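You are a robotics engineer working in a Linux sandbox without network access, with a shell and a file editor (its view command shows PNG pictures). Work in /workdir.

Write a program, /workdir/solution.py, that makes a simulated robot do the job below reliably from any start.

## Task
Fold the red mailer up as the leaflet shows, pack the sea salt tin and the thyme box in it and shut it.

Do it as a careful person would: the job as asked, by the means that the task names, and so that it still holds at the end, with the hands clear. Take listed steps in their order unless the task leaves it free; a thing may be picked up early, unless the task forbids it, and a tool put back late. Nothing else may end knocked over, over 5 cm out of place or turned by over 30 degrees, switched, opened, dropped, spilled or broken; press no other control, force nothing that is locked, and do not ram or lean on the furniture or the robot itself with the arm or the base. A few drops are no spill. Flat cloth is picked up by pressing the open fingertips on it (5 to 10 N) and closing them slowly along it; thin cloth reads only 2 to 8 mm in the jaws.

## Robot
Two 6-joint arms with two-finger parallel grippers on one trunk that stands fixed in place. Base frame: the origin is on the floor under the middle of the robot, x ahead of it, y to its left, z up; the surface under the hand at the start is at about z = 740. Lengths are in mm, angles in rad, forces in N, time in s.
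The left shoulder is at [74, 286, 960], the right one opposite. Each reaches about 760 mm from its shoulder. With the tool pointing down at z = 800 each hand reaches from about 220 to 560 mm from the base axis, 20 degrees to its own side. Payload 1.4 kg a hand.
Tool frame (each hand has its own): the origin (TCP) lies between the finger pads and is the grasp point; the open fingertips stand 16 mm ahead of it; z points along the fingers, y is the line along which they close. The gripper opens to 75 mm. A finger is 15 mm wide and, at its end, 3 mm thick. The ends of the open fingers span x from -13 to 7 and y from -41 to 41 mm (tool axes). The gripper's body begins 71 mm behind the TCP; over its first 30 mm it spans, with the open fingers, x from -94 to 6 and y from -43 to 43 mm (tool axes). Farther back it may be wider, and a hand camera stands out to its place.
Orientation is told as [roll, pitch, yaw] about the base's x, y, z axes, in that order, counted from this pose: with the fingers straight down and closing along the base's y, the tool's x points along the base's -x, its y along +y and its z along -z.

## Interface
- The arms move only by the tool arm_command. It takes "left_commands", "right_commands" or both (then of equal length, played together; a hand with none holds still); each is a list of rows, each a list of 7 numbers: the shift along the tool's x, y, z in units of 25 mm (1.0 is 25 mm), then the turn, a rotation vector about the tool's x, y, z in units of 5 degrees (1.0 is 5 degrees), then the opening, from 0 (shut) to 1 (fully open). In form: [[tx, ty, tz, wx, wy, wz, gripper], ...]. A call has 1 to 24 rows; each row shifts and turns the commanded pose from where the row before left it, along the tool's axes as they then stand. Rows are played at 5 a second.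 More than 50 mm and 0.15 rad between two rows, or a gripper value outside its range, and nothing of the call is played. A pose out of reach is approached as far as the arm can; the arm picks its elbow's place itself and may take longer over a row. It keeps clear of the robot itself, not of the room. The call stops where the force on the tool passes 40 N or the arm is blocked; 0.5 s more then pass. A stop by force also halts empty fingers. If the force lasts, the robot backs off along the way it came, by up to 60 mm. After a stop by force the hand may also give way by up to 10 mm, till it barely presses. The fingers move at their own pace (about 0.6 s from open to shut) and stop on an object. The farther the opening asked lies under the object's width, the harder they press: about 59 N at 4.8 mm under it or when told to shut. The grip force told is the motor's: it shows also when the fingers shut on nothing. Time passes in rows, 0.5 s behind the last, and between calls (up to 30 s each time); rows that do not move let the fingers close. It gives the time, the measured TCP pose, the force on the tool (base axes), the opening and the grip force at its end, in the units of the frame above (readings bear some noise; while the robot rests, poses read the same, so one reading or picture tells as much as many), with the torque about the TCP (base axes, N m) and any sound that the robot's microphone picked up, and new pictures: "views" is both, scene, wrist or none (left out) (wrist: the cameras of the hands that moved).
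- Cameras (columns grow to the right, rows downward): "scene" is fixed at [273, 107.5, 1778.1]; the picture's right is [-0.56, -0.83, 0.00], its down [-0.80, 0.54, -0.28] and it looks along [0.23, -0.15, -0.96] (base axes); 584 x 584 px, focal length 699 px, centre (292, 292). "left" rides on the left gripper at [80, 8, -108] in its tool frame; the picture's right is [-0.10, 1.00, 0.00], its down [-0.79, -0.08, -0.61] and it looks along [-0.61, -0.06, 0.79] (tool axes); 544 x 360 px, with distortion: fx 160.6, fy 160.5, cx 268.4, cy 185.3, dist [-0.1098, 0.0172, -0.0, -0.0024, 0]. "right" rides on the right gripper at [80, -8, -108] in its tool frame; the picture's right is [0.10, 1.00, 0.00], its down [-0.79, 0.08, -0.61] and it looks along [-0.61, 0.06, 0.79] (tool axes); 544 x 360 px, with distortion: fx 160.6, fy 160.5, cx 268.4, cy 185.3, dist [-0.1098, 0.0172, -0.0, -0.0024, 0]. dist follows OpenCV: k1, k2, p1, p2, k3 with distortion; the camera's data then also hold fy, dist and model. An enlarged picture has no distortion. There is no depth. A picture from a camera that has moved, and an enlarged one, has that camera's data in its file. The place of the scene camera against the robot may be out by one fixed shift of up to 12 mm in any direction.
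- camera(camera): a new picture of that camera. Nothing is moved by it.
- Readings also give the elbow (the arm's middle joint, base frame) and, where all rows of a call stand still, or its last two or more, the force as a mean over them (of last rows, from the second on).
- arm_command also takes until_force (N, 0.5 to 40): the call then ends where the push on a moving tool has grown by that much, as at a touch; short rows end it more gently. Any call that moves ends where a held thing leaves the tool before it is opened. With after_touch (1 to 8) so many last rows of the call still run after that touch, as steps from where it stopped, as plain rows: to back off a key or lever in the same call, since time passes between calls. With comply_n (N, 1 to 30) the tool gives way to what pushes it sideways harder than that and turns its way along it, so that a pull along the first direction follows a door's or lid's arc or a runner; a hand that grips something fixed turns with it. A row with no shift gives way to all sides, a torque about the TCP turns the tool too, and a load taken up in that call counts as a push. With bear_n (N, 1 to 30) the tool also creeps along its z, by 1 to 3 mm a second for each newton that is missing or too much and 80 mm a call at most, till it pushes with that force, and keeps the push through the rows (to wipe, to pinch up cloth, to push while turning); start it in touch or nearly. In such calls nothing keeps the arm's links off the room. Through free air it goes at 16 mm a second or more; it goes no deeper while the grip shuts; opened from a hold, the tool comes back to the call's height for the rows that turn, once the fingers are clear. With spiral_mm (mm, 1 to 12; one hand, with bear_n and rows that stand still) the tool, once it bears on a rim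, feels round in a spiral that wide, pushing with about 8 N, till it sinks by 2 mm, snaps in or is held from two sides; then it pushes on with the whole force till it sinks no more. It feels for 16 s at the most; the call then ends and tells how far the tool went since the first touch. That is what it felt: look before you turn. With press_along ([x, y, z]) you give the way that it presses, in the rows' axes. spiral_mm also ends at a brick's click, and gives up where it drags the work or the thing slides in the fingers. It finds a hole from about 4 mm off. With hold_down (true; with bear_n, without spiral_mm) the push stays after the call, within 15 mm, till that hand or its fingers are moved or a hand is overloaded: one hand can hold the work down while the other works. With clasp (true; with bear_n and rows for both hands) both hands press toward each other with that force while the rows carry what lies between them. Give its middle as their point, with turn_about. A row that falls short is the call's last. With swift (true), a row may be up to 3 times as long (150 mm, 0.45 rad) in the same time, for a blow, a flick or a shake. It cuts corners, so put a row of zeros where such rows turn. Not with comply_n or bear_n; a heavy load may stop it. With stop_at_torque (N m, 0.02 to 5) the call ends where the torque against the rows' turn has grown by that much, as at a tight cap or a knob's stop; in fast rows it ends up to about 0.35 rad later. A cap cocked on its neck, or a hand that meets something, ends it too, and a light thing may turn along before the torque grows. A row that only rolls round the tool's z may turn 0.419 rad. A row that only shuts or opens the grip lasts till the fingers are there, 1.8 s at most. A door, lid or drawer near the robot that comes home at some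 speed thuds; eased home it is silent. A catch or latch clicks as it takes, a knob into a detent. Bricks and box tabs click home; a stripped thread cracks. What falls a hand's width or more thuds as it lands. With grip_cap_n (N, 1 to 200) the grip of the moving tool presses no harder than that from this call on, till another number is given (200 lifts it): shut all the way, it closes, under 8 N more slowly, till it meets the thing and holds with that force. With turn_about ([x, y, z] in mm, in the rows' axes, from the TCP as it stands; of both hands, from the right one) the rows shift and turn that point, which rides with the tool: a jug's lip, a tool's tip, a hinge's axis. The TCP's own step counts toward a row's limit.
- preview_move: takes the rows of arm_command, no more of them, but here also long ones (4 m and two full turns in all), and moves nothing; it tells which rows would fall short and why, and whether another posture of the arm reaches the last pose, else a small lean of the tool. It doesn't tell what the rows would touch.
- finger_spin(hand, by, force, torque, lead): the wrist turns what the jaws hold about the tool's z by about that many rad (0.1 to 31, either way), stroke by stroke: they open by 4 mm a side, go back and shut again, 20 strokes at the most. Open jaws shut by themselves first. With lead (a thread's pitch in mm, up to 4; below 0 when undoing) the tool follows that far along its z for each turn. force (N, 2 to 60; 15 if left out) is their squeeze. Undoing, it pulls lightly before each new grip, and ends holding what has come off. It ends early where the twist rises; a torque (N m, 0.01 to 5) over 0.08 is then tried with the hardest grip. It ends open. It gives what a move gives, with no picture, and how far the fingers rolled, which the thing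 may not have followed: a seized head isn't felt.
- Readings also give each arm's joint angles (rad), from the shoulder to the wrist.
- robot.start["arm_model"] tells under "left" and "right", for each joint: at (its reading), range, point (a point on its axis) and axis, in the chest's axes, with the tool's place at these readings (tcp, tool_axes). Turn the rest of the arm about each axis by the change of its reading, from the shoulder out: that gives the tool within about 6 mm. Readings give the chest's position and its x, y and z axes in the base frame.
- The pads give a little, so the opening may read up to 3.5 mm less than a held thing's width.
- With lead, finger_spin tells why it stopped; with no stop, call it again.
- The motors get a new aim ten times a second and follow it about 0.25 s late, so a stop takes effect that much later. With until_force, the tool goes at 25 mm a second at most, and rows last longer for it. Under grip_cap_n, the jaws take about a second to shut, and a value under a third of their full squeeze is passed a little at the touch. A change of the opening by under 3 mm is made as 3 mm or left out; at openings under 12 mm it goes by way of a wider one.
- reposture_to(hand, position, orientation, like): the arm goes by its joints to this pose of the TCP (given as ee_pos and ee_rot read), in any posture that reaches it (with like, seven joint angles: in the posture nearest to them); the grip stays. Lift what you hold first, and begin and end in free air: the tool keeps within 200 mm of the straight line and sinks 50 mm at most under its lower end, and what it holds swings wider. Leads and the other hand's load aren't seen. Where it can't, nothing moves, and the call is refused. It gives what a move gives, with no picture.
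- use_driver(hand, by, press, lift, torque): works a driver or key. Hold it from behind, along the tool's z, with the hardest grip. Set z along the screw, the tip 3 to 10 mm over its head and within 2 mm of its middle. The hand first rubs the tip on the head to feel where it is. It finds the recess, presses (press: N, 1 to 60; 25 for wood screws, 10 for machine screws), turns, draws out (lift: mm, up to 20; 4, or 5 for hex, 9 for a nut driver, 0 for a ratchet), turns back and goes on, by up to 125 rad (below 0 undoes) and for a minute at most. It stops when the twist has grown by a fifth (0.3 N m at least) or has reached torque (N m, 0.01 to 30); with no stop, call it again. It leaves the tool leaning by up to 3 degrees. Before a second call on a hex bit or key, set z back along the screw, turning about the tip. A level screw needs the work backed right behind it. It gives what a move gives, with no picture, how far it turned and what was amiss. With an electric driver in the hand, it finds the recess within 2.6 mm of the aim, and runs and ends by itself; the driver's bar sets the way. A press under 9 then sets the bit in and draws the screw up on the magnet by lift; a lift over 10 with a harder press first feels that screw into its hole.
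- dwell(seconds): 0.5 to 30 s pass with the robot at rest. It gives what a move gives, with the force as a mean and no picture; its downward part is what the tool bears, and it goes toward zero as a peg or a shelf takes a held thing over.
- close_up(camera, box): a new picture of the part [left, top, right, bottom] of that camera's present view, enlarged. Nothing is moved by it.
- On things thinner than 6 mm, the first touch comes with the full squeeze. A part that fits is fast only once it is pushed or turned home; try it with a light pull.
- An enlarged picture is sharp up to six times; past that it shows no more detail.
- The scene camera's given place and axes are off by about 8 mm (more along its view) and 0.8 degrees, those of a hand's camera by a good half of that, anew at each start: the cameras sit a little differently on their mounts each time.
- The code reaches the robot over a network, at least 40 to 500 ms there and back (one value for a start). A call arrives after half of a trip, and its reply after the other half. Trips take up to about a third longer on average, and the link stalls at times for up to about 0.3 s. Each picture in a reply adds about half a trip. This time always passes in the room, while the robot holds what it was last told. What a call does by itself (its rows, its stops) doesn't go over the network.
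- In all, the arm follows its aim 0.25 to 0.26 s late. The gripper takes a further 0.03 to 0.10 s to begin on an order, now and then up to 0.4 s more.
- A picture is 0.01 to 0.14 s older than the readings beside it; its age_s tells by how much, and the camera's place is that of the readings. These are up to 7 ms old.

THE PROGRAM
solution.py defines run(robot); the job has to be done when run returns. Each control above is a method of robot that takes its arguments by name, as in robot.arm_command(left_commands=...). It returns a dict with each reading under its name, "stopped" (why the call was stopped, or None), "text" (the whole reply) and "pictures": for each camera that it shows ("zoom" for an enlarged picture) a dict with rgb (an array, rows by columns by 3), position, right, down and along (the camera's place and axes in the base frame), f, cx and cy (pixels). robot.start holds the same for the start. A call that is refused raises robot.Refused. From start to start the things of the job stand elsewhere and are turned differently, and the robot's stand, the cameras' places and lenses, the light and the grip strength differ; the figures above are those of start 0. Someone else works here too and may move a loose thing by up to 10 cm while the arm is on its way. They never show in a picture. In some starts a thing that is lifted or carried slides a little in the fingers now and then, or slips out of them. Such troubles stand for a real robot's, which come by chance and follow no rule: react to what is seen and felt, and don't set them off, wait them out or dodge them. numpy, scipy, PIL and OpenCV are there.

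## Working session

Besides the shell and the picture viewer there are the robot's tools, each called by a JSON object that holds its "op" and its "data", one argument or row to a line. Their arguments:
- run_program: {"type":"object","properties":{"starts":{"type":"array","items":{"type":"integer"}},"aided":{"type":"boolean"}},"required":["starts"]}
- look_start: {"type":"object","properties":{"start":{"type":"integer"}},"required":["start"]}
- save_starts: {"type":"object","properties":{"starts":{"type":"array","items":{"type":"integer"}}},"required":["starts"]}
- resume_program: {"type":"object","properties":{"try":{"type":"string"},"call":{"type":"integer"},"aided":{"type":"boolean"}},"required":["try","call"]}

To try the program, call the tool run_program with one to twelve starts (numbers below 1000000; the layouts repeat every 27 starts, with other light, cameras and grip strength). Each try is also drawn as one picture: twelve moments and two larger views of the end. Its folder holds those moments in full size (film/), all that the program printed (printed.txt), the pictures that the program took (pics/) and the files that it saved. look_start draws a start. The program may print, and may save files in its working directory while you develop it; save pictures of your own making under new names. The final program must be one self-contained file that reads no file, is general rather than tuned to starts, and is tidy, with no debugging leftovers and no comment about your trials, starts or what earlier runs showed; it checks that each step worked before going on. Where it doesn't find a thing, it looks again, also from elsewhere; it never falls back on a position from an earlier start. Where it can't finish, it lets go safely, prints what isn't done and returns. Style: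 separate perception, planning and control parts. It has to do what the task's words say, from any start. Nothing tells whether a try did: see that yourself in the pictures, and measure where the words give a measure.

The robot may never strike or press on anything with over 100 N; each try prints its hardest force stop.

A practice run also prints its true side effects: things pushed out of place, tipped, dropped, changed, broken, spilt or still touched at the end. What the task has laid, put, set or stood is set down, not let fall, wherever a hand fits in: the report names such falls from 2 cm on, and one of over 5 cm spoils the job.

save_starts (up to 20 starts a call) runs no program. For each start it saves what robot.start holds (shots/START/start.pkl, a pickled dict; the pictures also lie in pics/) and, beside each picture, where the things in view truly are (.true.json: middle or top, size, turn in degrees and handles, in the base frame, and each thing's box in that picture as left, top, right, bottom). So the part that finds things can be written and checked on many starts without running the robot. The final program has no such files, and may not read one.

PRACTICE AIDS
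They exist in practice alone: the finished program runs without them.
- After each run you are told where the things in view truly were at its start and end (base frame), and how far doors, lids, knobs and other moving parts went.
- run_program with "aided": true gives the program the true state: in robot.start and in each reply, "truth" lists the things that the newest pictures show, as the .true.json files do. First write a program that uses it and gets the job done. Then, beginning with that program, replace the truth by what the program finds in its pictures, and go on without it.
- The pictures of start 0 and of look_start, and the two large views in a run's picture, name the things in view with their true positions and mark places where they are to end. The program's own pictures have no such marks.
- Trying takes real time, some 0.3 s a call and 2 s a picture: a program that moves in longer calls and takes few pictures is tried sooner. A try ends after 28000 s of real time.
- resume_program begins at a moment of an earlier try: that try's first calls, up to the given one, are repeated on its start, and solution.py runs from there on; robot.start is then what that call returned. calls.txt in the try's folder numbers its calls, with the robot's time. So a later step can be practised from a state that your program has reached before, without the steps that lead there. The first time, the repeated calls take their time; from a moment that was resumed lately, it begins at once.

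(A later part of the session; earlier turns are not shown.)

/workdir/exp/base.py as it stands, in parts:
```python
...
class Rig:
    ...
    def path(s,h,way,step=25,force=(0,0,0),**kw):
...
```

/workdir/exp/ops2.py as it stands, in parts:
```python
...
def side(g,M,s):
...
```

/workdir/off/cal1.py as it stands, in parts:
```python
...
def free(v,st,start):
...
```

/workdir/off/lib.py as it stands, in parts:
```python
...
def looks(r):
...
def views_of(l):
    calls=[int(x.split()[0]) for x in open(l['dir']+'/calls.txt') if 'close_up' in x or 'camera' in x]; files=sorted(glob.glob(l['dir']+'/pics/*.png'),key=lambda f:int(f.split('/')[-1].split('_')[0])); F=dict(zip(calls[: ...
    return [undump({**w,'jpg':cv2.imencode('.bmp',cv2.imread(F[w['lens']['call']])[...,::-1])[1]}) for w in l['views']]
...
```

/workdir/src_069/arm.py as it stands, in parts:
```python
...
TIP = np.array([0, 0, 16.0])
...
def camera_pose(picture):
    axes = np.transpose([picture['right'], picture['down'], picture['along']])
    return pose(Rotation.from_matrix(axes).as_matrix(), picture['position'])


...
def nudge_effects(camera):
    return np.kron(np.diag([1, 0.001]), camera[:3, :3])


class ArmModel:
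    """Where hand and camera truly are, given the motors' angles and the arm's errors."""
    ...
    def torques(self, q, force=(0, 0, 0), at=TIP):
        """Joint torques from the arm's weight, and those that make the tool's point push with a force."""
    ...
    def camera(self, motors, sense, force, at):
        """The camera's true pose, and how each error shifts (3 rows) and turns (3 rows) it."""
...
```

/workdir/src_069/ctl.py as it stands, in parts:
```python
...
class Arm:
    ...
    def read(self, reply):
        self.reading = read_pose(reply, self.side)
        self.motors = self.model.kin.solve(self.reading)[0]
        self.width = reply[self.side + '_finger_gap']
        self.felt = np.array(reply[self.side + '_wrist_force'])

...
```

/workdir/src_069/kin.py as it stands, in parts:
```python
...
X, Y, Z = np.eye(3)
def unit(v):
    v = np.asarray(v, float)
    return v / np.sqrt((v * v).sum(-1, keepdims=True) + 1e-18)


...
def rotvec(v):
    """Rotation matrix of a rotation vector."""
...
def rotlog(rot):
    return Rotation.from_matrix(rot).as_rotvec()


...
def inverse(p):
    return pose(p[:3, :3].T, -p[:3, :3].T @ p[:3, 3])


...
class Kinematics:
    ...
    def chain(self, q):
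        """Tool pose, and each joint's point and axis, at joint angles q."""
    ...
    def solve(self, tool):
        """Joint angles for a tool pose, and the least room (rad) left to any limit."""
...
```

```bash
cd /workdir; sed -n 331,620p src/job.py; cat dev/h.py
```

```text
            if apart(before, footing(self.state)) > 12:
                raise Trouble('the mailer has moved')
            self.expected.update(spot_of(goal))
            self.slide(paths, 11)
            self.review()
        raise Trouble('the blank does not follow the fingers')

    def is_flipped(self, panel):
        return np.degrees(np.arccos(panel_poses(self.state)[panel][2, 2])) > (9 if panel in CENTRAL else 13)

    def flip(self, panel):
        self.bring_blank()
        s, moves = FLIPS[panel][0], flip_moves(panel)
        self.approach(s, moves['approach'])
        if panel == 'back':
            self.reach(-1, [Move(up(70, FLIP_HOLDER), 0), Move(up(8, FLIP_HOLDER), step=15)], 3)
            self.touch(-1, footing(self.state) @ FLIP_HOLDER, 15)
        self.reach(s, moves['approach'][1:], 1.5)
        self.expected[panel] = 17
        self.do(s, moves['press'])
        self.do(s, moves['squeeze'], grip_cap_n=15)
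        self.do(s, moves['swing'])
        self.do(s, moves['release'], grip_cap_n=15)
        if panel == 'back':
            self.lift_off(-1)
        self.review()

    def raise_front(self):
        self.bring_blank()

        def plan():
            back = inverse(footing(self.state))
            return front_moves(self.state['front'], back @ self.bench.swing, back @ self.bench.push)

        self.approach(-1, plan()['approach'])
        moves = plan()
        self.expected.update(spot_of(self.bench.push), front=82, tip=10)
        self.do(-1, moves['fork'])
        self.do(-1, moves['grasp'], grip_cap_n=200)
        self.do(-1, moves['fold'])
        self.rig.ask('dwell', seconds=12)
        self.reach(-1, moves['return'])
        self.do(-1, moves['release'])
        self.review()

    def raise_back(self):
        if apart(footing(self.state), self.bench.push) > 35:
            self.hold_front(-1, self.bench.push)
            self.let_go()
            self.look()
        moves = back_moves()
        self.approach(-1, [Move(up(110, BACK_HOLDER), 0), Move(up(40, BACK_HOLDER))])
        self.expected.update(back=82, tip=0)
        self.reach(-1, [Move(up(8, BACK_HOLDER), step=15)], 3)
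        self.touch(-1, footing(self.state) @ BACK_HOLDER, 28)
        self.reach(1, moves['approach'], 3)
        self.go(1, *moves['enter'])
        self.push_through(1, moves['stages'], 5, 0.5)
        force = 3
        for _ in range(6):
            self.do(1, [back_push(138, force)])
            self.expected.update(back=139, lid=0)
            self.look()
            lack = 144.5 - overfold(self.state)
            if lack < 1.5:
                break
            force += min(4, lack / 1.5)
        self.rig.ask('dwell', seconds=12)
        self.expected.update(back=86, lid=0)
        self.do(1, moves['release'])
        self.lift_off(-1, 110)
        self.review()

    def limit(self, flap):
        """How far to push a flap so that it springs back to a right angle: farther, if once was not enough."""
        if self.state[flap] > 60:
            self.limits[flap] = min(170, self.limits[flap] + (92 - self.state[flap]) / 0.6)
        return self.limits[flap]

    def fold_ear(self, ear):
        s = ear[1]
        self.hold_front(-s, self.bench.fold)
        moves = ear_moves(*ear, self.state, self.limit(ear))
        self.expected[ear] = 89
        self.reach(s, moves['approach'], 3, 2)
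        self.push_through(s, moves['stages'], 3, 12)
        self.do(s, moves['release'])
        self.review()

    def lift_side(self, wall):
        s, moves = wall[1], lift_moves(wall[1])
        self.hold_front(-s, self.bench.fold)
        self.expected[wall] = 40
        self.reach(s, moves['approach'], 2, 2)
        self.do(s, moves['enter'])
        self.reach(s, moves['raise'], 4, 1)
        self.do(s, moves['release'])
        self.review()

    def is_rolled(self, s):
        return ('outer', s) in self.locked

    def latch(self, s, moves):
        """Squeeze the double wall and draw its inner half down. Tells whether the tabs clicked home."""
        arm, clicks = self.arms[s], self.rig.clicks
        self.reach(s, moves['straddle'], 3, 2)
        if arm.miss()[2] > 8:
            raise Trouble('the side wall is not between the fingers')
        self.do(s, moves['narrow'], grip_cap_n=200)
        self.do(s, moves['squeeze'])
        for grip, phase in ((6, 'ease'), (9, 'regrip'), (4, 'regrip')):
            for stroke in [moves[phase]] + [[move] for move in moves['draw']]:
                if self.rig.clicks < clicks + 2:
                    self.do(s, stroke, grip_cap_n=grip)
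        arm.to(arm.pose, rows=3)
        self.rig.play(grip_cap_n=2)
        self.do(s, [Move(gap=40, rows=6)], grip_cap_n=200)
        arm.to(up(70, arm.aim))
        return self.rig.clicks > clicks

    def seat(self, s):
        """Press a side wall's top level; if the fingers slip off it, once more a little to the other side."""
        u = 83
        for _ in range(3):
            self.reach(s, seat_moves(s, u)['approach'])
            self.do(s, seat_moves(s, u)['press'])
            across, _, height = self.arms[s].miss() @ footing(self.state)[:3, :3]
            self.lift_off(s, 30)
            if height > -6:
                break
            u -= np.copysign(3, s * across)

    def roll_side(self, s):
        self.hold_front(-s, self.bench.fold)
        if not self.is_rolled(-s):
            self.expected.update(back=86)
            for moves in upright_moves(s, self.state).values():
                self.do(s, moves)
        moves = roll_moves(s, self.state['outer', s], curled=('top', s) not in self.locked)
        self.expected.update({('outer', s): 52, ('top', s): 30, ('inner', s): 73})
        if self.state['outer', s] < 75:
            self.reach(s, moves['approach'], 2, 2)
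            self.locked.pop(('top', s), None)
            self.push_through(s, moves['stages'], 4, 8)
        else:
            self.reach(s, moves['above'])
        if not self.latch(s, moves):
            return self.review()
        done = {('outer', s): 90, ('top', s): 94, ('inner', s): 86, **{(ear, s): 90 for ear in EAR_HAND}}
        self.expected.update(done, back=89)
        self.seat(s)
        self.review()
        if self.state['outer', s] > 84:
            self.locked.update(done, front=89.5, back=89.5)

    def pack(self, item):
        if apart(footing(self.state), self.bench.pack) > 15:
            self.let_go()
            self.hold_front(1, self.bench.pack)
        self.let_go()
        where = self.places[item] if item in self.places else self.peek(item)
        if not lies_inside(where, self.state):
            self.carry_in(item)
            where = self.peek(item)
        if lies_inside(where, self.state) and not lies_neatly(item, where, self.state):
            path = stow_path(item, self.places.pop(item), self.state)
            self.rig.settle(self.arms[item.side].to(up(80, path[0]), 24).to(up(8, path[0]), step=12))
            self.slide({item.side: path}, 4)
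            where = self.peek(item)
        if lies_inside(where, self.state):
            self.packed.add(item)
        self.review()

    def peek(self, item):
        """Where an item lies, looking into the box first."""
        self.stand_by(item.side, where=PEEK)
        self.look()
        if (where := self.sight(item, footing(self.state) @ berth(item))) is None:
            self.search(item, self.eyes.views())
        else:
            self.places[item] = where
        return self.places[item]

    def carry_in(self, item):
        s, arm = item.side, self.arms[item.side]
        self.pick(item)
        for stage in ('beside', 'over'):
            self.approach(s, pack_moves(item, ITEM_GRASP)[stage])
            self.check_held(item)
        held = arm.pose @ inverse(ITEM_GRASP)
        seen, clarity = fit_item([self.eyes.view(arm.side)], item, held, {'x': 0.5, 'y': 3})
        moves = pack_moves(item, inverse(seen) @ arm.pose if clarity > 0.3 else ITEM_GRASP)
        self.reach(s, moves['align'], 1.5)
        self.check_held(item)
        self.reach(s, moves['lower'], 1.5, 2)
        self.do(s, moves['rest'])
        del self.holds[s]
        self.do(s, moves['release'])

    def fold_tuck(self):
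        self.hold_front(-1, self.bench.pack)
        self.hold_tuck(1)
        moves = tuck_moves(1)
        self.expected.update(lid=-5, tuck=68)
        self.do(1, moves['fold'])
        self.rig.ask('dwell', seconds=10)
        self.reach(1, moves['return'], 3, 2)
        self.do(1, [Move(force=-10 * Z, rows=3)])
        self.let_go(-1)
        self.look()

    def fold_wing(self, wing):
        s = wing[1]
        if self.holds.get(-s) != 'tuck':
            self.let_go()
            self.look()
            self.hold_tuck(-s)
            self.expected.update(lid=-5, tuck=68)
            self.reach(-s, [Move(on_tuck(-s, -5, 70))], 3, 2)
            self.go(-s, Move(force=-10 * Z, rows=3))
            self.look()
        moves = wing_moves(s, self.state, self.limit(wing))
        self.expected[wing] = 93
        self.reach(s, moves['approach'], 3, 2)
        self.push_through(s, moves['stages'], 2.5, 12)
        self.do(s, moves['release'])
        self.review()

    def is_tucked(self):
        return self.state['lid'] > 57 and self.state['tuck'] > np.interp(self.state['lid'], [60, 85], [92, 78])

    def is_shut(self):
        return self.pressed_home and self.is_tucked() and self.state['lid'] > 81

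    def steer_tuck(self, moves):
        self.reach(1, moves['approach'])
        self.expected.update(lid=68, tuck=103)
        self.do(1, moves['bend'])
        self.do(1, moves['pinch'], grip_cap_n=8)
        for stage in moves['steer']:
            self.reach(1, stage, 4, 2)
        self.do(1, moves['change'], grip_cap_n=200)
        self.look()
        if not self.is_tucked():
            self.expected.update(lid=35, tuck=68)
            raise Trouble('the tuck is not inside')

    def shut(self):
        self.hold_side_wall()
        if self.state['lid'] < 5:
            self.expected.update(lid=17)
            self.do(1, lean_moves())
            self.look()
        moves = lid_moves(self.state)
        if self.is_tucked():
            self.reach(1, moves['above'], 3)
        else:
            self.steer_tuck(moves)
        self.expected.update(lid=91, tuck=89)
        self.do(1, moves['lower'])
        self.do(1, moves['press'])
        self.rig.ask('dwell', seconds=12)
        self.pressed_home = self.arms[1].miss()[2] < 4
        self.lift_off(1, 60)
        self.let_go()
        self.review()


def run(robot):
    job = Job(robot)
    steps = list(job.steps())
    for number, (_, check, action) in enumerate(steps):
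        try:
            job.complete(check, action)
        except Trouble as trouble:
            job.withdraw()
            print(f'Stopped: {trouble}. Not done:', ', '.join(dict.fromkeys(step[0] for step in steps[number:])))
            return
    print('The mailer is folded, packed and shut.')


import pickle,sys,time,traceback,glob,os
np.set_printoptions(precision=1,suppress=True,linewidth=200)
RESUME=None; STOP=99; PROBE=(); CAMS=('scene',)
SH={k:(k[0]+k[-1] if isinstance(k,str) else 'LR'[k[1]>0]+''.join(w[0] for w in k[0].split('_'))) for k in HINGES}
TN={k:'red mailer '+({'front':'front wall','back':'back wall','lid':'lid','tuck':'tuck flap'}[k] if isinstance(k,str) else ('left ','right ')[k[1]>0]+{'outer':'outer wall','top':'wall top','inner':'inner wall','front_ear':'front ear','back_ear':'back ear','wing':'lid wing'}[k[0]]) for k in HINGES}
class H: probed={}; n=0; truth={}; fresh=set(); G=None; said={}; clock=0; looks=[]; out=[]; tally=None; step=0; job=None
def log(*a): print('[%d %.0f]'%(H.n,H.clock),*a,file=open('log.txt','a'))
def say(t): H.out.append(t); log('##',t)
def where_():
    f=sys._getframe(1); o=[]
    while f:
        if f.f_code.co_name in Job.__dict__ or f.f_code.co_name in('pick','hold_front','hold_tuck','slide','withdraw','search'): o.append('%s:%d'%(f.f_code.co_name,f.f_lineno-f.f_code.co_firstlineno))
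        f=f.f_back
    return o[0] if o else ''
def true_pose(name,turned=0):
    t=H.truth[name]; return H.G@place(*t['centre'][:2],t['yaw']+turned)
_ask=Rig.ask
def ask(s,c,**k):
    H.n+=1; r=_ask(s,c,**k); H.clock=r.get('clock',H.clock)
    for t in r.get('truth',[]): H.truth[t['name']]=t; H.fresh.add(t['name'])
    for p in r.get('pictures',{}).values(): p['call']=H.n
    if c in('arm_command','dwell'):
        ex=[l[:160] for l in r['text'].split('\n') if not l.startswith(('left_','right_','chest','clock','left joints','right joints','stops so'))]
        R=footing(H.job.state)[:3,:3].T
        log('  ',where_(),*['%s m%d,%d,%d g%.0f F%d,%d,%d'%(a.side[0],*(R@a.miss()).round(),a.width,*(R@a.felt).round()) for a in s.arms.values() if a.side+'_commands' in k],*ex)
        if H.step in PROBE and H.truth and not any(a.rows for a in s.arms.values()):
            M=footing(H.job.state); [H.job.eyes.view(n,apply(M,corners((-170,-90,0),(170,90,170)))) for n in CAMS]; o=[]
            for k in HINGES:
                t=H.truth.get(TN[k],{}).get('now',0)
                if abs(t-H.probed.get(k,0))>1.9: H.probed[k]=t; o.append('%s%.0f'%(SH[k],t))
            E=spot_of(inverse(M)@true_pose('red mailer'))
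            log('P',*o,'@%.0f,%.0f,%.0f'%tuple(E.values()) if max(map(abs,E.values()))>3.5 else '','T%d'%H.truth['red mailer']['tilt'] if H.truth['red mailer']['tilt']>1 else '')
    return r
Rig.ask=ask
def dump(v): return dict(name=v.name,lens={k:x for k,x in v.lens.items() if k!='rgb'},clear=cv2.imencode('.png',v.clear.astype('u1'))[1],pose=v.locate()[0])
_fit=fit_mailer
def fit_mailer(*a): r=_fit(*a); H.tally=r[1]; H.fitted=r[0]; return r
_track=track_mailer
def track_mailer(views,last,expected,*a):
    r=_track(views,last,expected,*a); st=H.fitted; T=None
    s=' '.join('%s%d/%d'%(v.name[0],*t) for v,t in zip(views,H.tally))+' @%.0f,%.0f,%.0f t%.0f'%(st['x'],st['y'],st['yaw'],st['tip'])
    if H.truth:
        E=spot_of(inverse(true_pose('red mailer'))@footing(st)); s+=' e%.1f,%.1f,%.1f T%d'%(E['x'],E['y'],E['yaw'],H.truth['red mailer']['tilt'])
        T={k:H.truth[TN[k]]['now'] for k in HINGES if TN[k] in H.fresh}|spot_of(true_pose('red mailer'))|{'tip':H.truth['red mailer']['tilt']}
    for k in HINGES:
        t=(T or {}).get(k,np.nan)
        if k in expected or abs(t-st[k])>4 or abs(st[k]-last[k])>4 or abs(t-H.said.get(k,0))>4: s+=' %s=%.0f(%.0f)'%(SH[k],st[k],t); H.said[k]=t if t==t else st[k]
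    log('LOOK' if r else 'LOST',where_(),s.replace('(nan)','')); H.fresh=set()
    H.looks.append(dict(views=[dump(v) for v in views],last=last,expected=dict(expected),more=(dict(a[0]),*a[1:]),truth=T,where=where_(),n=H.n,got=r)); return r
_fi=fit_item
def fit_item(views,item,where,steps):
    r=_fi(views,item,where,steps); s='%.0f,%.0f,%.0f %.2f'%(*spot_of(r[0]).values(),r[1])
    D=inverse(where)@r[0]; s+=' d%s%s'%(D[:3,3],np.degrees(rotlog(D[:3,:3])))
    if item.name in H.truth:
        t=H.truth[item.name]; s+=' e%s tilt%d uv%s'%(apply(r[0],9*Z)-apply(H.G,t['centre']),t.get('tilt',0),apply(inverse(true_pose('red mailer'))@H.G,t['centre']))
    log('ITEM',where_(),item.name[:3],s); H.looks.append(dict(views=[dump(v) for v in views],item=item.side,guess=where,steps=steps,n=H.n)); return r
_cal=Eyes.calibrate
def calibrate(s,views):
    r=_cal(s,views); say('cal%.2f'%(H.tally[:,0].sum()/H.tally[:,1].sum())+('' if r else '!')); log(H.tally.T)
    if r and H.truth: t=H.truth['red mailer']; H.G=footing(r)@inverse(place(*t['centre'][:2],t['yaw'])); log('gauge',footing(r)[:2,3]-t['centre'][:2],r['yaw']-t['yaw'])
    H.looks.append(dict(views=[dump(v)|dict(args=getattr(v.locate,'args',None)) for v in views],cal=r,truth=dict(H.truth),n=H.n)); return r
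Eyes.calibrate=calibrate
def save(job):
    job.rig.play()
    pickle.dump(dict(job={k:v for k,v in job.__dict__.items() if k not in('rig','arms','eyes','bench','places','packed','holds')},bench=job.bench and (job.bench.edge,job.bench.taken),places={i.side:p for i,p in job.places.items()},packed=[i.side for i in job.packed],holds=job.holds,
      arms={k:({n:getattr(a,n) for n in('command','sense','trim','force','at','aim','gap')},a.model.errors) for k,a in job.arms.items()},scene=job.eyes.scene_errors,H=(H.n,H.truth,H.G,H.said)),open('state_%d.pkl'%H.step,'wb'))
def run(robot):
    first=0; t0=time.time()
    if RESUME:
        d=glob.glob('/workdir/runs/%s'%RESUME[0])[0]; first=RESUME[1]; S=pickle.load(open(d+'/state_%d.pkl'%first,'rb'))
        robot.start.update(pickle.load(open(d+'/start.pkl','rb')))
    pickle.dump(dict(robot.start),open('start.pkl','wb')); H.job=job=Job(robot)
    if RESUME:
        job.__dict__.update(S['job']); job.bench=Bench(*S['bench']); job.places={ITEMS[s>0]:p for s,p in S['places'].items()}; job.packed={ITEMS[s>0] for s in S['packed']}; job.holds=S['holds']; job.eyes.scene_errors[:]=S['scene']; H.n,H.truth,H.G,H.said=S['H']
        for k,a in job.arms.items(): a.__dict__.update(S['arms'][k][0]); a.model.errors[:]=S['arms'][k][1]
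        job.rig.ask('dwell',seconds=.5); globals().get('PATCH',id)(job)
    try:
        for H.step,(name,check,action) in list(enumerate(job.steps()))[first:STOP]:
            save(job); log('STEP',H.step,name); k=[0]
            def act():
                k[0]+=1
                if k[0]>1: say('%d#%d'%(H.step,k[0]))
                try: action()
                except Trouble as t:
                    tb=[f for f in traceback.extract_tb(t.__traceback__) if f.name in Job.__dict__ or f.name in('pick','hold_front','hold_tuck')]
                    say('%d!%s:%s'%(H.step,tb[-1].name if tb else '',str(t)[:60])); raise
            job.complete(check,act)
            if H.step==0: b=job.bench; log('bench',b.edge,b.flip[:2,3])
        H.step+=1; save(job); say('DONE')
    except Trouble as t: say('FAILED %d %s'%(H.step,str(t)[:40])); job.withdraw()
    except Exception: say(traceback.format_exc()[-500:])
    pickle.dump(H.looks,open('looks.pkl','wb')); print(' | '.join(H.out),'n=%d'%H.n)
```

```bash
cd /workdir; cat off/cal1.py; echo ------; cat off/cal3.py; ls -la /tmp/cal.pkl
```

```text
"free camera pose for every calibration view -> /tmp/cal.pkl"
exec(open('/workdir/off/lib.py').read())
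import multiprocessing as mp
def free(v,st,start):
    poses=frame(st)@np.array(list(panel_poses(st).values())); best=None
    for d in [np.zeros(6)]+[s*np.eye(6)[k]*60 for k in(3,4) for s in(1,-1)]:
        v.pose=start@nudge(d)
        for reach in(20,14,10,6,4,3,2,2,2):
            _,P,o=red_borders(v,poses)
            if len(P)<30: return None
            off,g=border_offsets(v,P,o,reach); n=np.hypot(.3+reach/6,g/2); w=np.nan_to_num(1/(1+(off/n/2)**2)**2)/n**2
            J=np.c_[-np.hstack([o,np.cross(P-v.pose[:3,3],o)])@nudge_effects(v.pose),g]
            A=J.T@(J*w[:,None])+np.diag([.01]*3+[.001]*3+[4]); v.pose=v.pose@nudge(np.linalg.solve(A,J.T@(w*np.nan_to_num(off))))
        q=(abs(off)<2*n).mean()
        if best is None or q>best[0]: best=(q,v.pose,np.linalg.inv(A)[:6,:6])
        if q>.85: break
    return best
def one(d):
    L=[l for l in looks(os.path.basename(d)) if 'cal' in l]; st=L[-1]['cal']; out=[]
    for l in L:
        for w,v in zip(l['views'],views_of(l)):
            if v.name!='scene' and (r:=free(v,st,w['pose'])) and r[0]>.8: out.append((v.name,w['args'],*r))
    return d,out
R=dict(mp.Pool(2).map(one,sorted(glob.glob('/workdir/runs/06[59]*'))))
pickle.dump(R,open('/tmp/cal.pkl','wb')); print([len(r) for r in R.values()])
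------
__name__='x'; exec(open('/workdir/off/cal2.py').read())
def ev(name,**k):
    best=None
    for jit in((.3,.7),(.6,1.5),(1,3),(1.5,5)):
        F=[fit(V,jit=jit,**k) for n,V in D]; ll=sum(f[2] for f in F)
        if best is None or ll<best[0]: best=ll,jit,F
    ll,jit,F=best; r=np.vstack([f[1] for f in F]); X=np.array([f[0] for f in F])
    print(name,'ll %.0f'%ll,jit,'rms',r.std(0).round(1),'mean',X[:,27:].mean(0).round(0),'sd',X[:,27:].std(0).round(0)); return X
if len(sys.argv)<2:
  ev('base')
  sp=np.array(ArmModel.SPREAD,float); s2=sp.copy(); s2[6:12]*=3; ev('sag*3',spread=s2); s2=sp.copy(); s2[12:18]*=4; ev('play*4',spread=s2)
  for t in(.02,.1,.3): ev('tanh%s'%t,extra=lambda v:[np.tanh(v['load']/t)],es=[10]*6)
  ev('gain',extra=lambda v:[v['q']],es=[15]*6)
  for k in(1,2,3): ev('sin%d'%k,extra=lambda v:[np.sin(k*v['q']),np.cos(k*v['q'])],es=[12]*12)
-rw-r--r-- 1 agent agent 259675 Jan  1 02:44 /tmp/cal.pkl
```

```bash
cd /workdir; cat off/cal2.py; echo -----; cat off/lib.py
```

```text
exec(open('/workdir/off/lib.py').read())
R=pickle.load(open('/tmp/cal.pkl','rb')); D=[]
for d,rows in R.items():
    st=pickle.load(open(d+'/start.pkl','rb')); S=pickle.load(open(d+'/state_1.pkl','rb'))
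    for side,s in(('left',-1),('right',1)):
        m=ArmModel(side,st); m.errors[:]=S['arms'][s][1]; V=[]
        for n,args,q,P,C in rows:
            if n!=side: continue
            cam,eff=m.camera(*args); E=inverse(cam)@P; r=np.r_[E[:3,3],1000*rotlog(E[:3,:3])]; J=np.linalg.inv(nudge_effects(cam))@eff
            V.append(dict(y=r+J@m.errors,J=J,C=C,q=args[0],sense=args[1],load=m.torques(args[0])[0]))
        D.append((d.split('start')[1]+side[0],V))
def fit(V,extra=None,es=(),em=None,spread=None,jit=(.4,1.2),mean=None):
    A=np.vstack([np.hstack([v['J']]+([v['J'][:,:6]*f for f in extra(v)] if extra else [])) for v in V]); y=np.concatenate([v['y'] for v in V])
    from scipy.linalg import block_diag
    N=block_diag(*[2*v['C']+np.diag([jit[0]**2]*3+[jit[1]**2]*3) for v in V]); sp=np.r_[ArmModel.SPREAD if spread is None else spread,es]; mu=np.r_[ArmModel.MEAN if mean is None else mean,np.zeros(len(es)) if em is None else em]
    K=A*sp**2@A.T+N; r=y-A@mu; a=np.linalg.solve(K,r); x=mu+sp**2*(A.T@a)
    return x,(y-A@x).reshape(-1,6),.5*(r@a+np.linalg.slogdet(K)[1])
if __name__=='__main__':
  for n,V in D:
    x,r,ll=fit(V); print(n,len(V),'rms %.1f %.1f'%(r[:,:3].std(),r[:,3:].std()),'off',x[:6].round().astype(int),'sag',x[7:12].round(0),'play',x[12:18].round(0))
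-----
import pickle,sys,time,os
os.environ['OMP_NUM_THREADS']=os.environ['OPENBLAS_NUM_THREADS']='1'
for _f in 'kin blank arm see see2 plan ctl'.split():
    if os.path.exists(f'/workdir/src/{_f}.py'): exec(compile(open(f'/workdir/src/{_f}.py').read(),_f,'exec'))
np.set_printoptions(precision=2,suppress=True,linewidth=200)
def overlay(v,state,text=''):
    im=v.lens['rgb'][...,::-1].copy(); im[v.clear<.5]=im[v.clear<.5]*.6+[70,30,0]
    if state:
        poses=frame(state)@np.array(list(panel_poses(state).values())); k,P,o=red_borders(v,poses)
        if len(P):
            for p,d in zip(v.pixels(P),border_offsets(v,P,o,2)[0]): cv2.circle(im,tuple((p*8).round().astype(int).tolist()),10,(0,255,0) if abs(d)<1.5 else (255,0,255),-1,cv2.LINE_AA,3)
    cv2.putText(im,text,(3,20),0,.7,(0,255,255),2); return im
def sheet(ims,cols,size=400,f='/workdir/pics/m.png'):
    out=[]
    for im in ims:
        k=size/max(im.shape[:2]); im=cv2.resize(im,None,fx=k,fy=k,interpolation=cv2.INTER_AREA); out.append(im)
    h=max(i.shape[0] for i in out); out=[np.pad(i,((0,h-i.shape[0]),(0,size-i.shape[1]),(0,0))) for i in out]
    while len(out)%cols: out.append(out[0]*0)
    cv2.imwrite(f,np.vstack([np.hstack(out[i:i+cols]) for i in range(0,len(out),cols)]))
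def undump(w):
    v=View(w['name'],{**w['lens'],'rgb':cv2.imdecode(w['jpg'],1)},lambda p=w['pose']:(p,None),[]); v.clear=cv2.imdecode(w['clear'],0).astype('f')
    v.vote=cv2.resize(np.where(v.red>RED,1,-v.clear).astype('f'),None,fx=1/3,fy=1/3,interpolation=cv2.INTER_AREA); return v
def load58(n):
    d=pickle.load(open(f'/workdir/runs/058_start{n}/data.pkl','rb')); d['V']=[undump(w) for w in d['V']]; d['W']=[undump(w) for w in d['W']]; return d
import glob
def rundir(r): return sorted(glob.glob('/workdir/runs/'+(r if '_' in str(r) else '*_start%s'%r)))[-1]
def looks(r):
    d=rundir(r); L=pickle.load(open(d+'/looks.pkl','rb'))
    for l in L:
        l['dir']=d
        if 'more' in l and d.split('/')[-1]<'066':
            k={k:v for k,v in l['more'][0].items() if (l['last']['top',k[1]]>80 if len(k)==2 else min(l['last']['top',1],l['last']['top',-1])>80)}
            if l.get('truth') and 88.5<l['truth'].get('front',89 if 'ear' in l['where'] else 0)<91: k['front']=89.5
            l['more']=(k|{('top',s):0 for s in(-1,1) if ('top',s) not in k and ('top',s) not in l['expected']},*l['more'][1:])
    return L
def views_of(l):
    calls=[int(x.split()[0]) for x in open(l['dir']+'/calls.txt') if 'close_up' in x or 'camera' in x]; files=sorted(glob.glob(l['dir']+'/pics/*.png'),key=lambda f:int(f.split('/')[-1].split('_')[0])); F=dict(zip(calls[::-1],files[::-1]))
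    return [undump({**w,'jpg':cv2.imencode('.bmp',cv2.imread(F[w['lens']['call']])[...,::-1])[1]}) for w in l['views']]
def wire(v,st,im,col=(255,255,0)):
    for p in footprint({**FLAT,**st}): cv2.polylines(im,[(v.pixels(p)*8).round().clip(-3e4,3e4).astype('i4')],True,col,1,cv2.LINE_AA,3)
    return im
```

```bash
cd /workdir; cat > off/cal5.py <<'EOF'
exec(open('/workdir/off/lib.py').read())
from scipy.linalg import block_diag
R=pickle.load(open('/tmp/cal.pkl','rb')); D=[]
for d,rows in R.items():
    st=pickle.load(open(d+'/start.pkl','rb')); S=pickle.load(open(d+'/state_1.pkl','rb'))
    for side,s in(('left',-1),('right',1)):
        m=ArmModel(side,st); m.errors[:]=S['arms'][s][1]; V=[]
        for n,args,q,P,C in rows:
            if n!=side: continue
            cam,eff=m.camera(*args); E=inverse(cam)@P; r=np.r_[E[:3,3],1000*rotlog(E[:3,:3])]; I=np.linalg.inv(nudge_effects(cam)); J=I@eff
            tool,pts,ax=m.kin.chain(args[0]); Rs=[np.eye(3)]
            for a,c in zip(m.kin.axes,args[0]-m.kin.at): Rs.append(Rs[-1]@rotvec(unit(a)*c))
            rot=[I@np.vstack([np.cross(Rs[k].T,cam[:3,3]-pts[k]).T,Rs[k]])/1000 for k in range(6)]
            sh=[I@np.vstack([Rs[k],np.zeros((3,3))]) for k in range(6)]
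            dist=np.linalg.norm(cam[:3,3]-[400,0,740])
            V.append(dict(y=r+J@m.errors,J=J,C=C,q=args[0],sense=args[1],load=m.torques(args[0])[0],rot=rot,sh=sh,dist=dist,cam=cam,I=I))
        D.append((d.split('start')[1]+side[0],V))
def fit(V,extra=None,es=(),jit=(.4,1.2),spread=None):
    A=np.vstack([np.hstack([v['J']]+(extra(v) if extra else [])) for v in V]); y=np.concatenate([v['y'] for v in V])
    N=block_diag(*[2*v['C']+np.diag([jit[0]**2]*3+[jit[1]**2]*3)+(v['J'][:,:6]*np.array(jit[2])**2@v['J'][:,:6].T if len(jit)>2 else 0) for v in V]); sp=np.r_[ArmModel.SPREAD if spread is None else spread,es]; mu=np.r_[ArmModel.MEAN,np.zeros(len(es))]
    K=A*sp**2@A.T+N; r=y-A@mu; a=np.linalg.solve(K,r); x=mu+sp**2*(A.T@a)
    return x,(y-A@x).reshape(-1,6),.5*(r@a+np.linalg.slogdet(K)[1])
def ev(name,jits=((.3,.7),(.6,1.5),(1,3),(1.5,5)),**k):
    best=None
    for jit in jits:
        F=[fit(V,jit=jit,**k) for n,V in D]; ll=sum(f[2] for f in F)
        if best is None or ll<best[0]: best=ll,jit,F
    ll,jit,F=best; r=np.vstack([f[1] for f in F]); X=np.array([f[0] for f in F])
    print(name,'ll %.0f'%ll,jit,'rms',r.std(0).round(1),'mean',X[:,27:].mean(0).round(0),'sd',X[:,27:].std(0).round(0)); return F
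if __name__=='__main__':
  ev('base')
  ev('tilt',extra=lambda v:[v['rot'][0]],es=[15]*3)
  for k in range(1,6): ev('rot%d'%k,extra=lambda v:[v['rot'][k]],es=[15]*3)
  ev('sh',extra=lambda v:v['sh'],es=[3]*18)
  ev('allrot',extra=lambda v:v['rot'],es=[8]*18)
  ev('jointjit',jits=[(.3,.7,[j]*6) for j in(2,4,7,10)])
EOF
python3 off/cal5.py
```

```text
base ll 4047 (1, 3) rms [1.2 1.3 1.4 5.4 4.3 4.1] mean [] sd []
tilt ll 3811 (1, 3) rms [1.  1.1 1.3 3.3 3.4 3. ] mean [  0. -11.  -1.] sd [4. 7. 3.]
rot1 ll 4061 (1, 3) rms [1.2 1.3 1.4 5.2 4.3 3.8] mean [ 0. -2. -0.] sd [5. 2. 5.]
rot2 ll 4041 (1, 3) rms [1.2 1.3 1.4 4.8 4.1 3.8] mean [-0.  0.  1.] sd [ 3.  2. 11.]
rot3 ll 4038 (1, 3) rms [1.2 1.3 1.3 4.7 4.1 3.6] mean [-0. -1. -0.] sd [ 5. 11.  2.]
rot4 ll 4049 (1, 3) rms [1.1 1.3 1.4 5.2 4.3 4.2] mean [-0. -7. -2.] sd [5. 8. 5.]
rot5 ll 4063 (1, 3) rms [1.2 1.3 1.4 5.2 4.2 4.3] mean [ 1. -2. -2.] sd [7. 4. 9.]
sh ll 4121 (1, 3) rms [1.1 1.3 1.1 5.2 4.2 3.9] mean [-0.  0.  0. -1. -0.  0. -0. -0. -1.  0. -0.  0.  0. -0.  1.  0.  0. -0.] sd [1. 1. 0. 1. 1. 0. 0. 1. 1. 2. 1. 1. 0. 1. 1. 0. 1. 1.]
allrot ll 3882 (0.6, 1.5) rms [1.  1.2 1.2 2.9 3.2 3. ] mean [ -0. -10.  -0.   1.   0.  -0.   0.  -0.   0.   0.  -0.  -0.  -0.  -2.  -2.   0.  -3.  -1.] sd [5. 6. 1. 6. 1. 1. 2. 1. 3. 4. 4. 2. 2. 4. 4. 3. 4. 3.]
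jointjit ll 4171 (0.3, 0.7, [4, 4, 4, 4, 4, 4]) rms [1.2 1.2 1.4 5.6 4.4 4.6] mean [] sd []
```

```bash
cd /workdir; cat > off/cal6.py <<'EOF'
__name__='x'; exec(open('/workdir/off/cal5.py').read())
T=lambda v:[v['rot'][0][:,:2]]; ts=[6,14]
def jf(v,*fs): return [v['J'][:,:6]*f for f in fs]
F=ev('tilt',extra=T,es=ts)
for (n,V),f in zip(D,F): print(n,f[0][27:].round(0),end='; ')
print()
sp=np.array(ArmModel.SPREAD,float)
for nm,sl,k in(('off',slice(0,6),1.6),('sag',slice(6,12),3),('sag/',slice(6,12),.3),('play',slice(12,18),3),('base',slice(18,21),2),('mount',slice(21,27),2)):
    s2=sp.copy(); s2[sl]*=k; ev(nm,extra=T,es=ts,spread=s2)
for t in(.02,.2): ev('tanh%s'%t,extra=lambda v:T(v)+jf(v,np.tanh(v['load']/t)),es=ts+[5]*6)
ev('gain',extra=lambda v:T(v)+jf(v,v['q']),es=ts+[8]*6)
for k in(1,2,3): ev('sin%d'%k,extra=lambda v:T(v)+jf(v,np.sin(k*v['q']),np.cos(k*v['q'])),es=ts+[6]*12)
print(np.mean([f[0][:27] for f in F],0).round(1)); print(np.std([f[0][:27] for f in F],0).round(1))
# mean residual per view
for side in 'lr':
    r=np.array([f[1] for (n,V),f in zip(D,F) if len(V)==10 and n[-1]==side]); print(side,len(r)); print(np.c_[r.mean(0),r.std(0)].round(1))
EOF
python3 off/cal6.py
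```

```text
tilt ll 3786 (1, 3) rms [1.  1.1 1.3 3.3 3.4 3. ] mean [  0. -11.] sd [4. 7.]
1l [-4. -5.]; 1r [  1. -18.]; 14l [  4. -13.]; 14r [-1. -0.]; 16l [ -3. -10.]; 16r [-2. -9.]; 2l [  4. -10.]; 2r [  6. -21.]; 21l [ 5. -2.]; 21r [-6. -5.]; 22l [  4. -12.]; 22r [-1. -9.]; 3l [ 2. -8.]; 3r [  0. -16.]; 4l [  3. -23.]; 4r [-0. -6.]; 10l [ 5. -6.]; 10r [-0. -2.]; 11l [  3. -11.]; 11r [ -3. -12.]; 12l [ 4. -3.]; 12r [ -1. -17.]; 13l [-13. -25.]; 13r [  2. -13.]; 15l [ 0. -7.]; 15r [ -3. -12.]; 33l [ -6. -10.]; 33r [  5. -23.]; 7l [ 3. -6.]; 7r [-0. -3.]; 8l [ -0. -17.]; 8r [  3. -24.]; 
off ll 3814 (1, 3) rms [1.  1.1 1.3 3.3 3.4 3. ] mean [  0. -11.] sd [4. 7.]
sag ll 3853 (1, 3) rms [1.  1.1 1.3 3.1 3.3 3. ] mean [  0. -13.] sd [4. 7.]
sag/ ll 3776 (1, 3) rms [1.1 1.2 1.3 3.5 3.7 3.1] mean [  0. -10.] sd [4. 7.]
play ll 3793 (1, 3) rms [1.  1.1 1.3 2.9 3.2 2.5] mean [  0. -11.] sd [4. 7.]
base ll 3832 (1, 3) rms [1.  1.1 1.3 3.3 3.4 3. ] mean [  0. -11.] sd [4. 7.]
mount ll 3864 (1, 3) rms [1.  1.1 1.3 3.3 3.4 3. ] mean [  0. -11.] sd [4. 7.]
tanh0.02 ll 3826 (1, 3) rms [1.  1.1 1.3 3.3 3.3 2.9] mean [  0. -13.   0.   0.  -0.   2.   1.  -0.] sd [4. 7. 0. 0. 0. 1. 1. 1.]
tanh0.2 ll 3781 (1, 3) rms [1.  1.1 1.2 3.2 3.3 2.9] mean [  0. -13.   0.   0.   0.   3.   2.   0.] sd [4. 7. 0. 0. 0. 2. 1. 1.]
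gain ll 3871 (1, 3) rms [1.  1.1 1.2 3.1 3.2 2.6] mean [  0. -12.   3.   2.  -3.  -3.  -3.  -1.] sd [4. 7. 2. 2. 3. 2. 2. 1.]
sin1 ll 3835 (0.6, 1.5) rms [1.  1.1 1.2 2.9 3.3 2.2] mean [  1. -13.   2.   1.  -1.  -0.  -0.  -1.  -0.  -2.   3.   4.   4.   2.] sd [4. 7. 2. 2. 3. 2. 2. 1. 3. 2. 4. 3. 2. 3.]
sin2 ll 3953 (0.6, 1.5) rms [1.  1.1 1.2 2.8 3.4 2.1] mean [  1. -14.   1.  -0.   3.   0.   3.  -0.   0.  -2.  -1.   3.   0.   1.] sd [4. 7. 2. 1. 2. 2. 2. 1. 1. 2. 2. 3. 2. 1.]
sin3 ll 4034 (1, 3) rms [1.  1.1 1.2 2.9 3.1 2.4] mean [  1. -13.   2.  -1.  -1.   1.  -0.   1.  -1.  -1.  -1.   1.  -2.  -0.] sd [4. 7. 2. 1. 2. 2. 1. 2. 1. 2. 1. 2. 2. 1.]
[ 0.8  0.1 -3.2 -1.8  2.2 -2.8  0.   1.   2.   7.3  5.6 -0.  -3.5 -2.2 -0.7 -1.7 -2.  -2.2 -1.6  0.1 -0.6 -0.4 -0.   1.1 -0.2  0.4 -0.8]
[10.8  8.3  6.3 39.8 19.7 37.1  0.   0.2  0.4  1.7  1.6  0.   0.2  0.3  0.5  0.6  0.6  1.   4.8  2.1  1.8  2.7  3.1  4.6  4.3  5.4  3.6]
l 14
[[-0.  -0.4  0.6  0.8 -2.3 -0.7  1.3  0.8  2.3  1.8  2.7  1.2]
 [-0.8 -0.   0.   1.   0.5 -0.8  1.   0.7  0.3  1.7  3.2  2.3]
 [ 0.4 -0.1 -0.2  3.2  2.6  3.3  0.5  0.7  1.   1.7  3.1  3.4]
 [ 0.6 -0.1 -0.5  1.3 -3.1 -0.3  0.7  0.5  0.6  1.6  2.6  0.6]
 [ 0.4  0.5 -0.8 -0.3 -1.4  3.3  0.8  0.5  0.6  1.8  4.3  3. ]
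 [ 0.6 -0.5  1.  -2.1 -0.7 -1.1  0.6  1.4  0.6  2.9  2.1  3.2]
 [-0.6  0.1  0.5  1.9  1.1  0.9  1.   0.7  0.9  2.   2.   1.3]
 [-0.5 -0.4 -0.2 -1.5 -1.4  2.1  0.6  0.9  0.4  3.3  3.3  4.8]
 [-0.5 -0.3  0.5 -3.2  0.8 -2.6  0.6  0.7  0.8  4.2  1.6  3.1]
 [ 0.3 -0.6  0.  -2.6  3.3 -2.6  1.2  0.8  2.   1.9  2.7  1.6]]
r 13
[[ 0.3 -1.   0.6 -0.4  2.3  1.3  0.8  1.7  1.8  2.2  2.   1.1]
 [ 0.8  0.1  0.   0.8 -1.1  1.2  0.6  0.6  0.5  3.2  2.3  3.1]
 [-0.4  0.1 -0.5  3.  -1.6 -3.3  0.8  0.9  0.6  3.2  2.6  2.3]
 [-0.8 -0.   0.1  0.   4.9  1.1  1.   0.7  0.7  2.5  3.9  1.9]
 [-0.6  0.6 -0.2  1.5  1.5 -2.6  0.7  0.4  0.4  2.   2.6  2.3]
 [-0.2 -0.3  0.7 -0.8 -0.4  0.4  0.6  0.6  0.4  1.8  2.8  1.1]
 [ 0.6  0.1  0.2  1.2 -1.4 -1.1  0.8  0.5  0.4  2.7  1.8  1.3]
 [ 0.  -0.4  0.2 -1.3  1.7 -0.9  0.9  0.9  0.6  3.   5.3  1.6]
 [ 0.7 -0.4 -0.5 -3.  -2.2  0.6  0.5  1.   0.6  3.2  1.5  1.9]
 [ 0.  -1.3  0.2 -3.2 -3.1  4.   0.9  1.8  2.6  2.9  2.7  2.4]]
```

```bash
cd /workdir; cat > off/cal7.py <<'EOF'
__name__='x'; exec(open('/workdir/off/cal5.py').read())
def jf(v,*fs): return [v['J'][:,:6]*f for f in fs]
def scale(v): return (v['I']@np.r_[(v['cam'][:3,3]-[420,0,740])/1000,0,0,0])[:,None]
G={'tilt':lambda v:[v['rot'][0][:,:2]],'sin1':lambda v:jf(v,np.sin(v['q']),np.cos(v['q'])),'sin2':lambda v:jf(v,np.sin(2*v['q']),np.cos(2*v['q'])),'scale':lambda v:[scale(v)],'tanh':lambda v:jf(v,np.tanh(v['load']/.1)),'rot':lambda v:v['rot'][1:],'sh':lambda v:v['sh'][1:]}
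def em(names,it=150,show=True):
    As=[np.vstack([np.hstack([v['J']]+sum((G[k](v) for k in names),[])) for v in V]) for n,V in D]; ys=[np.concatenate([v['y'] for v in V]) for n,V in D]; Cs=[block_diag(*[2*v['C'] for v in V]) for n,V in D]
    n=As[0].shape[1]; mu=np.r_[ArmModel.MEAN,np.zeros(n-27)]; sp=np.r_[ArmModel.SPREAD,np.full(n-27,4.)]; jit=np.array([1,1,1,3,3,3.])
    for _ in range(it):
        X=[];S=[];E=[];ll=0
        for A,y,C in zip(As,ys,Cs):
            j=np.tile(jit**2,len(y)//6); K=A*sp**2@A.T+C+np.diag(j); Ki=np.linalg.inv(K); r=y-A@mu; a=Ki@r
            X.append(mu+sp**2*(A.T@a)); S.append(sp**2-sp**4*np.einsum('ij,ij->j',A,Ki@A)); E.append(((j*a)**2+j-j*j*np.diag(Ki)).reshape(-1,6)); ll+=.5*(r@a+np.linalg.slogdet(K)[1])
        X=np.array(X); m=X.mean(0); m[:6]=0; m[18:27]=0; mu=m; sp=np.sqrt(((X-mu)**2).mean(0)+np.mean(S,0)); jit=np.sqrt(np.vstack(E).mean(0))
    print(names,'ll %.0f'%ll,'jit',jit.round(1))
    if show: print(' mu',mu[6:18].round(1),mu[27:].round(1)); print(' sp',sp[:27].round(1),sp[27:].round(1))
em([]); em(['tilt']); em(['tilt','scale']); em(['tilt','scale','sin1']); em(['tilt','scale','sin2']); em(['tilt','scale','tanh']); em(['tilt','scale','rot']); em(['tilt','scale','sh'])
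EOF
time python3 off/cal7.py
```

```text
[] ll 3673 jit [0.6 0.5 0.7 4.6 3.7 3.4]
 mu [ 0.   0.7  1.4  6.5 -1.8  0.  -3.5 -2.4 -0.6 -2.8 -3.1 -4.3] []
 sp [10.8  5.1  5.4 41.2 20.2 39.9  0.   0.1  0.1  0.3  6.   1.   0.1  0.1  0.5  1.8  0.6  2.3  5.5  2.1  1.6  2.7  3.1  4.7  4.4  6.4  2.4] []
['tilt'] ll 3343 jit [0.6 0.3 0.8 2.1 2.5 2. ]
 mu [ 0.   1.1  1.6  7.4 12.3 -0.1 -3.3 -1.5 -0.3 -3.1 -2.5 -4. ] [  0.6 -14.2]
 sp [10.5  6.6  5.2 41.1 19.8 39.2  0.   0.1  0.2  0.3  0.7  1.   0.1  0.2  0.7  2.1  1.3  2.5  5.1  2.   2.1  2.7  3.2  4.9  4.1  7.1  2.5] [3.9 6.3]
['tilt', 'scale'] ll 3311 jit [0.6 0.3 0.5 2.2 2.5 2.1]
 mu [ 0.   1.   0.7  8.  12.4 -0.2 -3.2 -1.4  0.2 -2.8 -2.3 -4.1] [  0.5 -13.5  -4. ]
 sp [10.6  7.2  5.4 41.1 19.9 39.3  0.   0.1  0.1  0.3  0.7  1.   0.1  0.1  0.7  2.1  1.3  2.5  5.4  2.   2.   2.8  3.2  4.7  4.1  6.9  2.5] [3.9 6.4 2.8]
['tilt', 'scale', 'sin1'] ll 3251 jit [0.4 0.3 0.4 2.3 2.5 1.6]
 mu [ 0.   0.7  0.4  9.   6.5  0.4 -3.3 -1.6  0.  -2.8 -2.4 -3.3] [  0.5 -13.7  -5.    2.5   2.9  -0.4   3.9  -4.   -0.1   1.7   3.4   0.8   5.3   3.    0.8]
 sp [10.8  6.9  5.6 41.7 20.7 39.3  0.   0.1  0.1  0.3  0.6  1.   0.1  0.1  0.7  2.   1.3  2.5  5.4  1.9  2.   2.8  3.2  4.7  4.2  6.9  2.6] [4.  6.5 2.6 0.3 0.5 1.2 0.3 1.2 0.1 0.6 1.2 0.4 1.3 0.4 0.5]
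['tilt', 'scale', 'sin2'] ll 3247 jit [0.3 0.3 0.5 2.1 2.5 1.5]
 mu [ 0.   0.8  0.3  7.4  6.4  0.4 -3.3 -1.5 -0.1 -3.1 -2.5 -3.3] [  0.5 -12.9  -5.    1.5  -0.4   0.7   1.7   1.6  -0.6  -0.   -0.9   0.3   1.6   2.    0.6]
 sp [10.6  8.5  5.5 41.4 20.3 39.2  0.   0.1  0.1  0.3  0.6  1.   0.1  0.2  0.6  2.1  1.3  2.5  5.4  1.9  2.   2.8  3.2  4.6  4.2  6.8  2.4] [4.1 6.7 2.5 0.2 0.5 0.1 0.2 0.2 0.3 0.2 0.3 1.1 0.5 0.5 0.3]
['tilt', 'scale', 'tanh'] ll 3265 jit [0.4 0.3 0.3 2.6 2.4 1.8]
 mu [ 0.   0.5  0.2  4.2 10.7 -0.  -3.2 -1.6 -0.1 -2.7 -2.  -3.8] [  0.4 -15.   -3.8   0.   10.9   1.6   2.8   0.9   0. ]
 sp [10.6  5.6  4.5 41.3 19.9 39.2  0.   0.1  0.1  0.3  0.6  1.   0.1  0.1  0.7  2.   1.2  2.5  5.5  2.   2.   2.8  3.2  4.7  4.1  6.8  2.5] [4.  6.3 2.9 4.  3.  3.2 0.3 0.2 1.1]
['tilt', 'scale', 'rot'] ll 3264 jit [0.5 0.3 0.2 1.9 2.7 1.9]
 mu [ 0.   0.5  0.7  7.1 12.4  0.2 -3.4 -1.7 -0.5 -2.9 -2.7 -3.7] [  0.2 -14.8  -3.8   1.1  10.8  -4.1   0.   -1.7  -0.2   0.3   1.6  -0.5  -4.6   1.2  -1.9   5.2  -0.7  -6. ]
 sp [ 9.7  5.8  4.5 41.3 18.6 38.   0.   0.1  0.1  0.3  0.7  1.   0.1  0.1  0.8  2.1  1.4  2.5  5.5  2.   2.   2.8  3.2  4.7  4.1  7.1  2.9] [4.  6.2 2.1 0.4 2.6 2.4 0.3 2.9 1.4 0.6 3.9 0.2 3.2 1.2 3.4 6.2 0.4 3.5]
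['tilt', 'scale', 'sh'] ll 3244 jit [0.5 0.3 0.1 2.2 2.7 1.9]
 mu [ 0.   0.9  2.   7.8 11.2  0.3 -3.3 -1.2  0.5 -2.7 -2.5 -3.9] [  0.5 -13.7  -1.1  -1.6  -0.1   1.4   1.5  -0.1  -1.7  -0.8  -0.1   0.8  -0.4  -0.1   0.5  -0.4   0.2   0.3]
 sp [10.3  6.5  4.1 41.8 20.  39.1  0.   0.1  0.1  0.3  0.9  1.   0.1  0.1  0.5  2.2  1.3  2.5  5.1  2.   1.3  2.7  3.1  4.6  4.2  7.   3. ] [3.9 6.2 1.4 0.9 0.3 1.3 0.2 0.3 1.2 0.3 0.3 0.1 0.2 0.3 0.1 0.2 0.1 0.9]
real	0m8.679s
user	0m8.582s
sys	0m0.062s
```

```bash
cd /workdir; cat > off/cal8.py <<'EOF'
"joint errors in views of pressing hands"
exec(open('/workdir/off/cal1.py').read().split('def one')[0])
def one(d):
    st=pickle.load(open(d+'/start.pkl','rb')); S=pickle.load(open(d+'/state_1.pkl','rb')); out=[]; seen=set()
    for l in looks(os.path.basename(d)):
        if not l.get('truth') or 'where' not in l: continue
        w=l['where'].split(':')[0]; ex=l['expected']
        if w=='raise_back' and ex.get('back')==139: side,F='left',28
        elif w=='shut' and ex.get('lid')==17 or w=='steer_tuck': side,F='left',20
        elif w=='fold_ear' and ('front_ear',1) in ex: side,F='left',18
        elif w=='fold_ear' and ('front_ear',-1) in ex: side,F='right',18
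        elif w=='fold_wing' and ('wing',1) in ex: side,F='left',10
        else: continue
        if (side,F) in seen: continue
        V=[(v,x) for v,x in zip(views_of(l),l['views']) if v.name==side]
        if not V: continue
        v,x=V[0]; m=ArmModel(side,st); m.errors[:]=S['arms'][-1 if side=='left' else 1][1]
        state={**l['last'],**ex,**l['truth']}; state['tip']=0 if state['tip']<2 else state['tip']
        r=free(v,state,x['pose'])
        if not r or r[0]<.7: continue
        seen.add((side,F))
        q=m.kin.solve(camera_pose(x['lens'])@inverse(m.mount))[0]; wgt,push=m.torques(q,-F*Z); cam,eff=m.camera(q,np.zeros(6),-F*Z,TIP); cam=x['pose']
        E=inverse(cam)@r[1]; y=np.r_[E[:3,3],1000*rotlog(E[:3,:3])]; J=np.linalg.inv(nudge_effects(cam))@eff[:,:6]
        sp=np.array([4,4,4,30,30,30.]); dq=sp**2*(J.T@np.linalg.solve(J*sp**2@J.T+2*r[2]+np.diag([1,1,1,4,4,4]),y))
        out.append((side,F,d.split('start')[1],r[0],-push,dq,dq-push*m.errors[6:12]))
    return out
R=sum(mp.Pool(2).map(one,sorted(glob.glob('/workdir/runs/06[59]*'))),[])
np.set_printoptions(precision=1)
for key in sorted({r[:2] for r in R}):
    r=[x for x in R if x[:2]==key]; print(key,len(r),'load',np.mean([x[4] for x in r],0),'err',np.median([x[5] for x in r],0)[3:],'total',np.median([x[6] for x in r],0),'sd',np.std([x[6] for x in r],0)[3:])
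EOF
time python3 off/cal8.py
```

```text
('left', 10) 13 load [ 0.  -4.5 -3.6 -2.4 -0.2 -0.4] err [ 9.7  0.9 -7.1] total [-1.  -6.2 -1.4 -7.4 -0.1 -7.1] sd [9.3 7.2 4.7]
('left', 18) 15 load [ 0.  -6.4 -4.4 -1.3 -1.3  0. ] err [ 1.  -3.2 -6.7] total [  1.7  -6.6  -2.1 -10.4  -7.   -6.7] sd [6.7 7.1 8.8]
('left', 20) 13 load [ 0.  -7.3 -4.5 -0.7 -2.   0.5] err [  8.4 -12.    4.7] total [ -2.4  -8.5  -1.5   2.5 -14.1   4.8] sd [8.1 5.9 7.4]
('left', 28) 12 load [  0.  -10.   -3.4   2.   -4.    1. ] err [-1.3 -5.8  3.2] total [ -0.1  -9.4   0.7  18.4 -15.6   3.2] sd [8.3 6.2 5.1]
('right', 18) 15 load [ 0.  -6.3 -4.3 -1.3 -1.4  0. ] err [4.1 0.9 1.3] total [ 1.1 -6.7 -2.  -4.6  1.4  1.3] sd [10.2  6.4  8.6]
real	0m9.403s
user	0m15.852s
sys	0m0.331s
```

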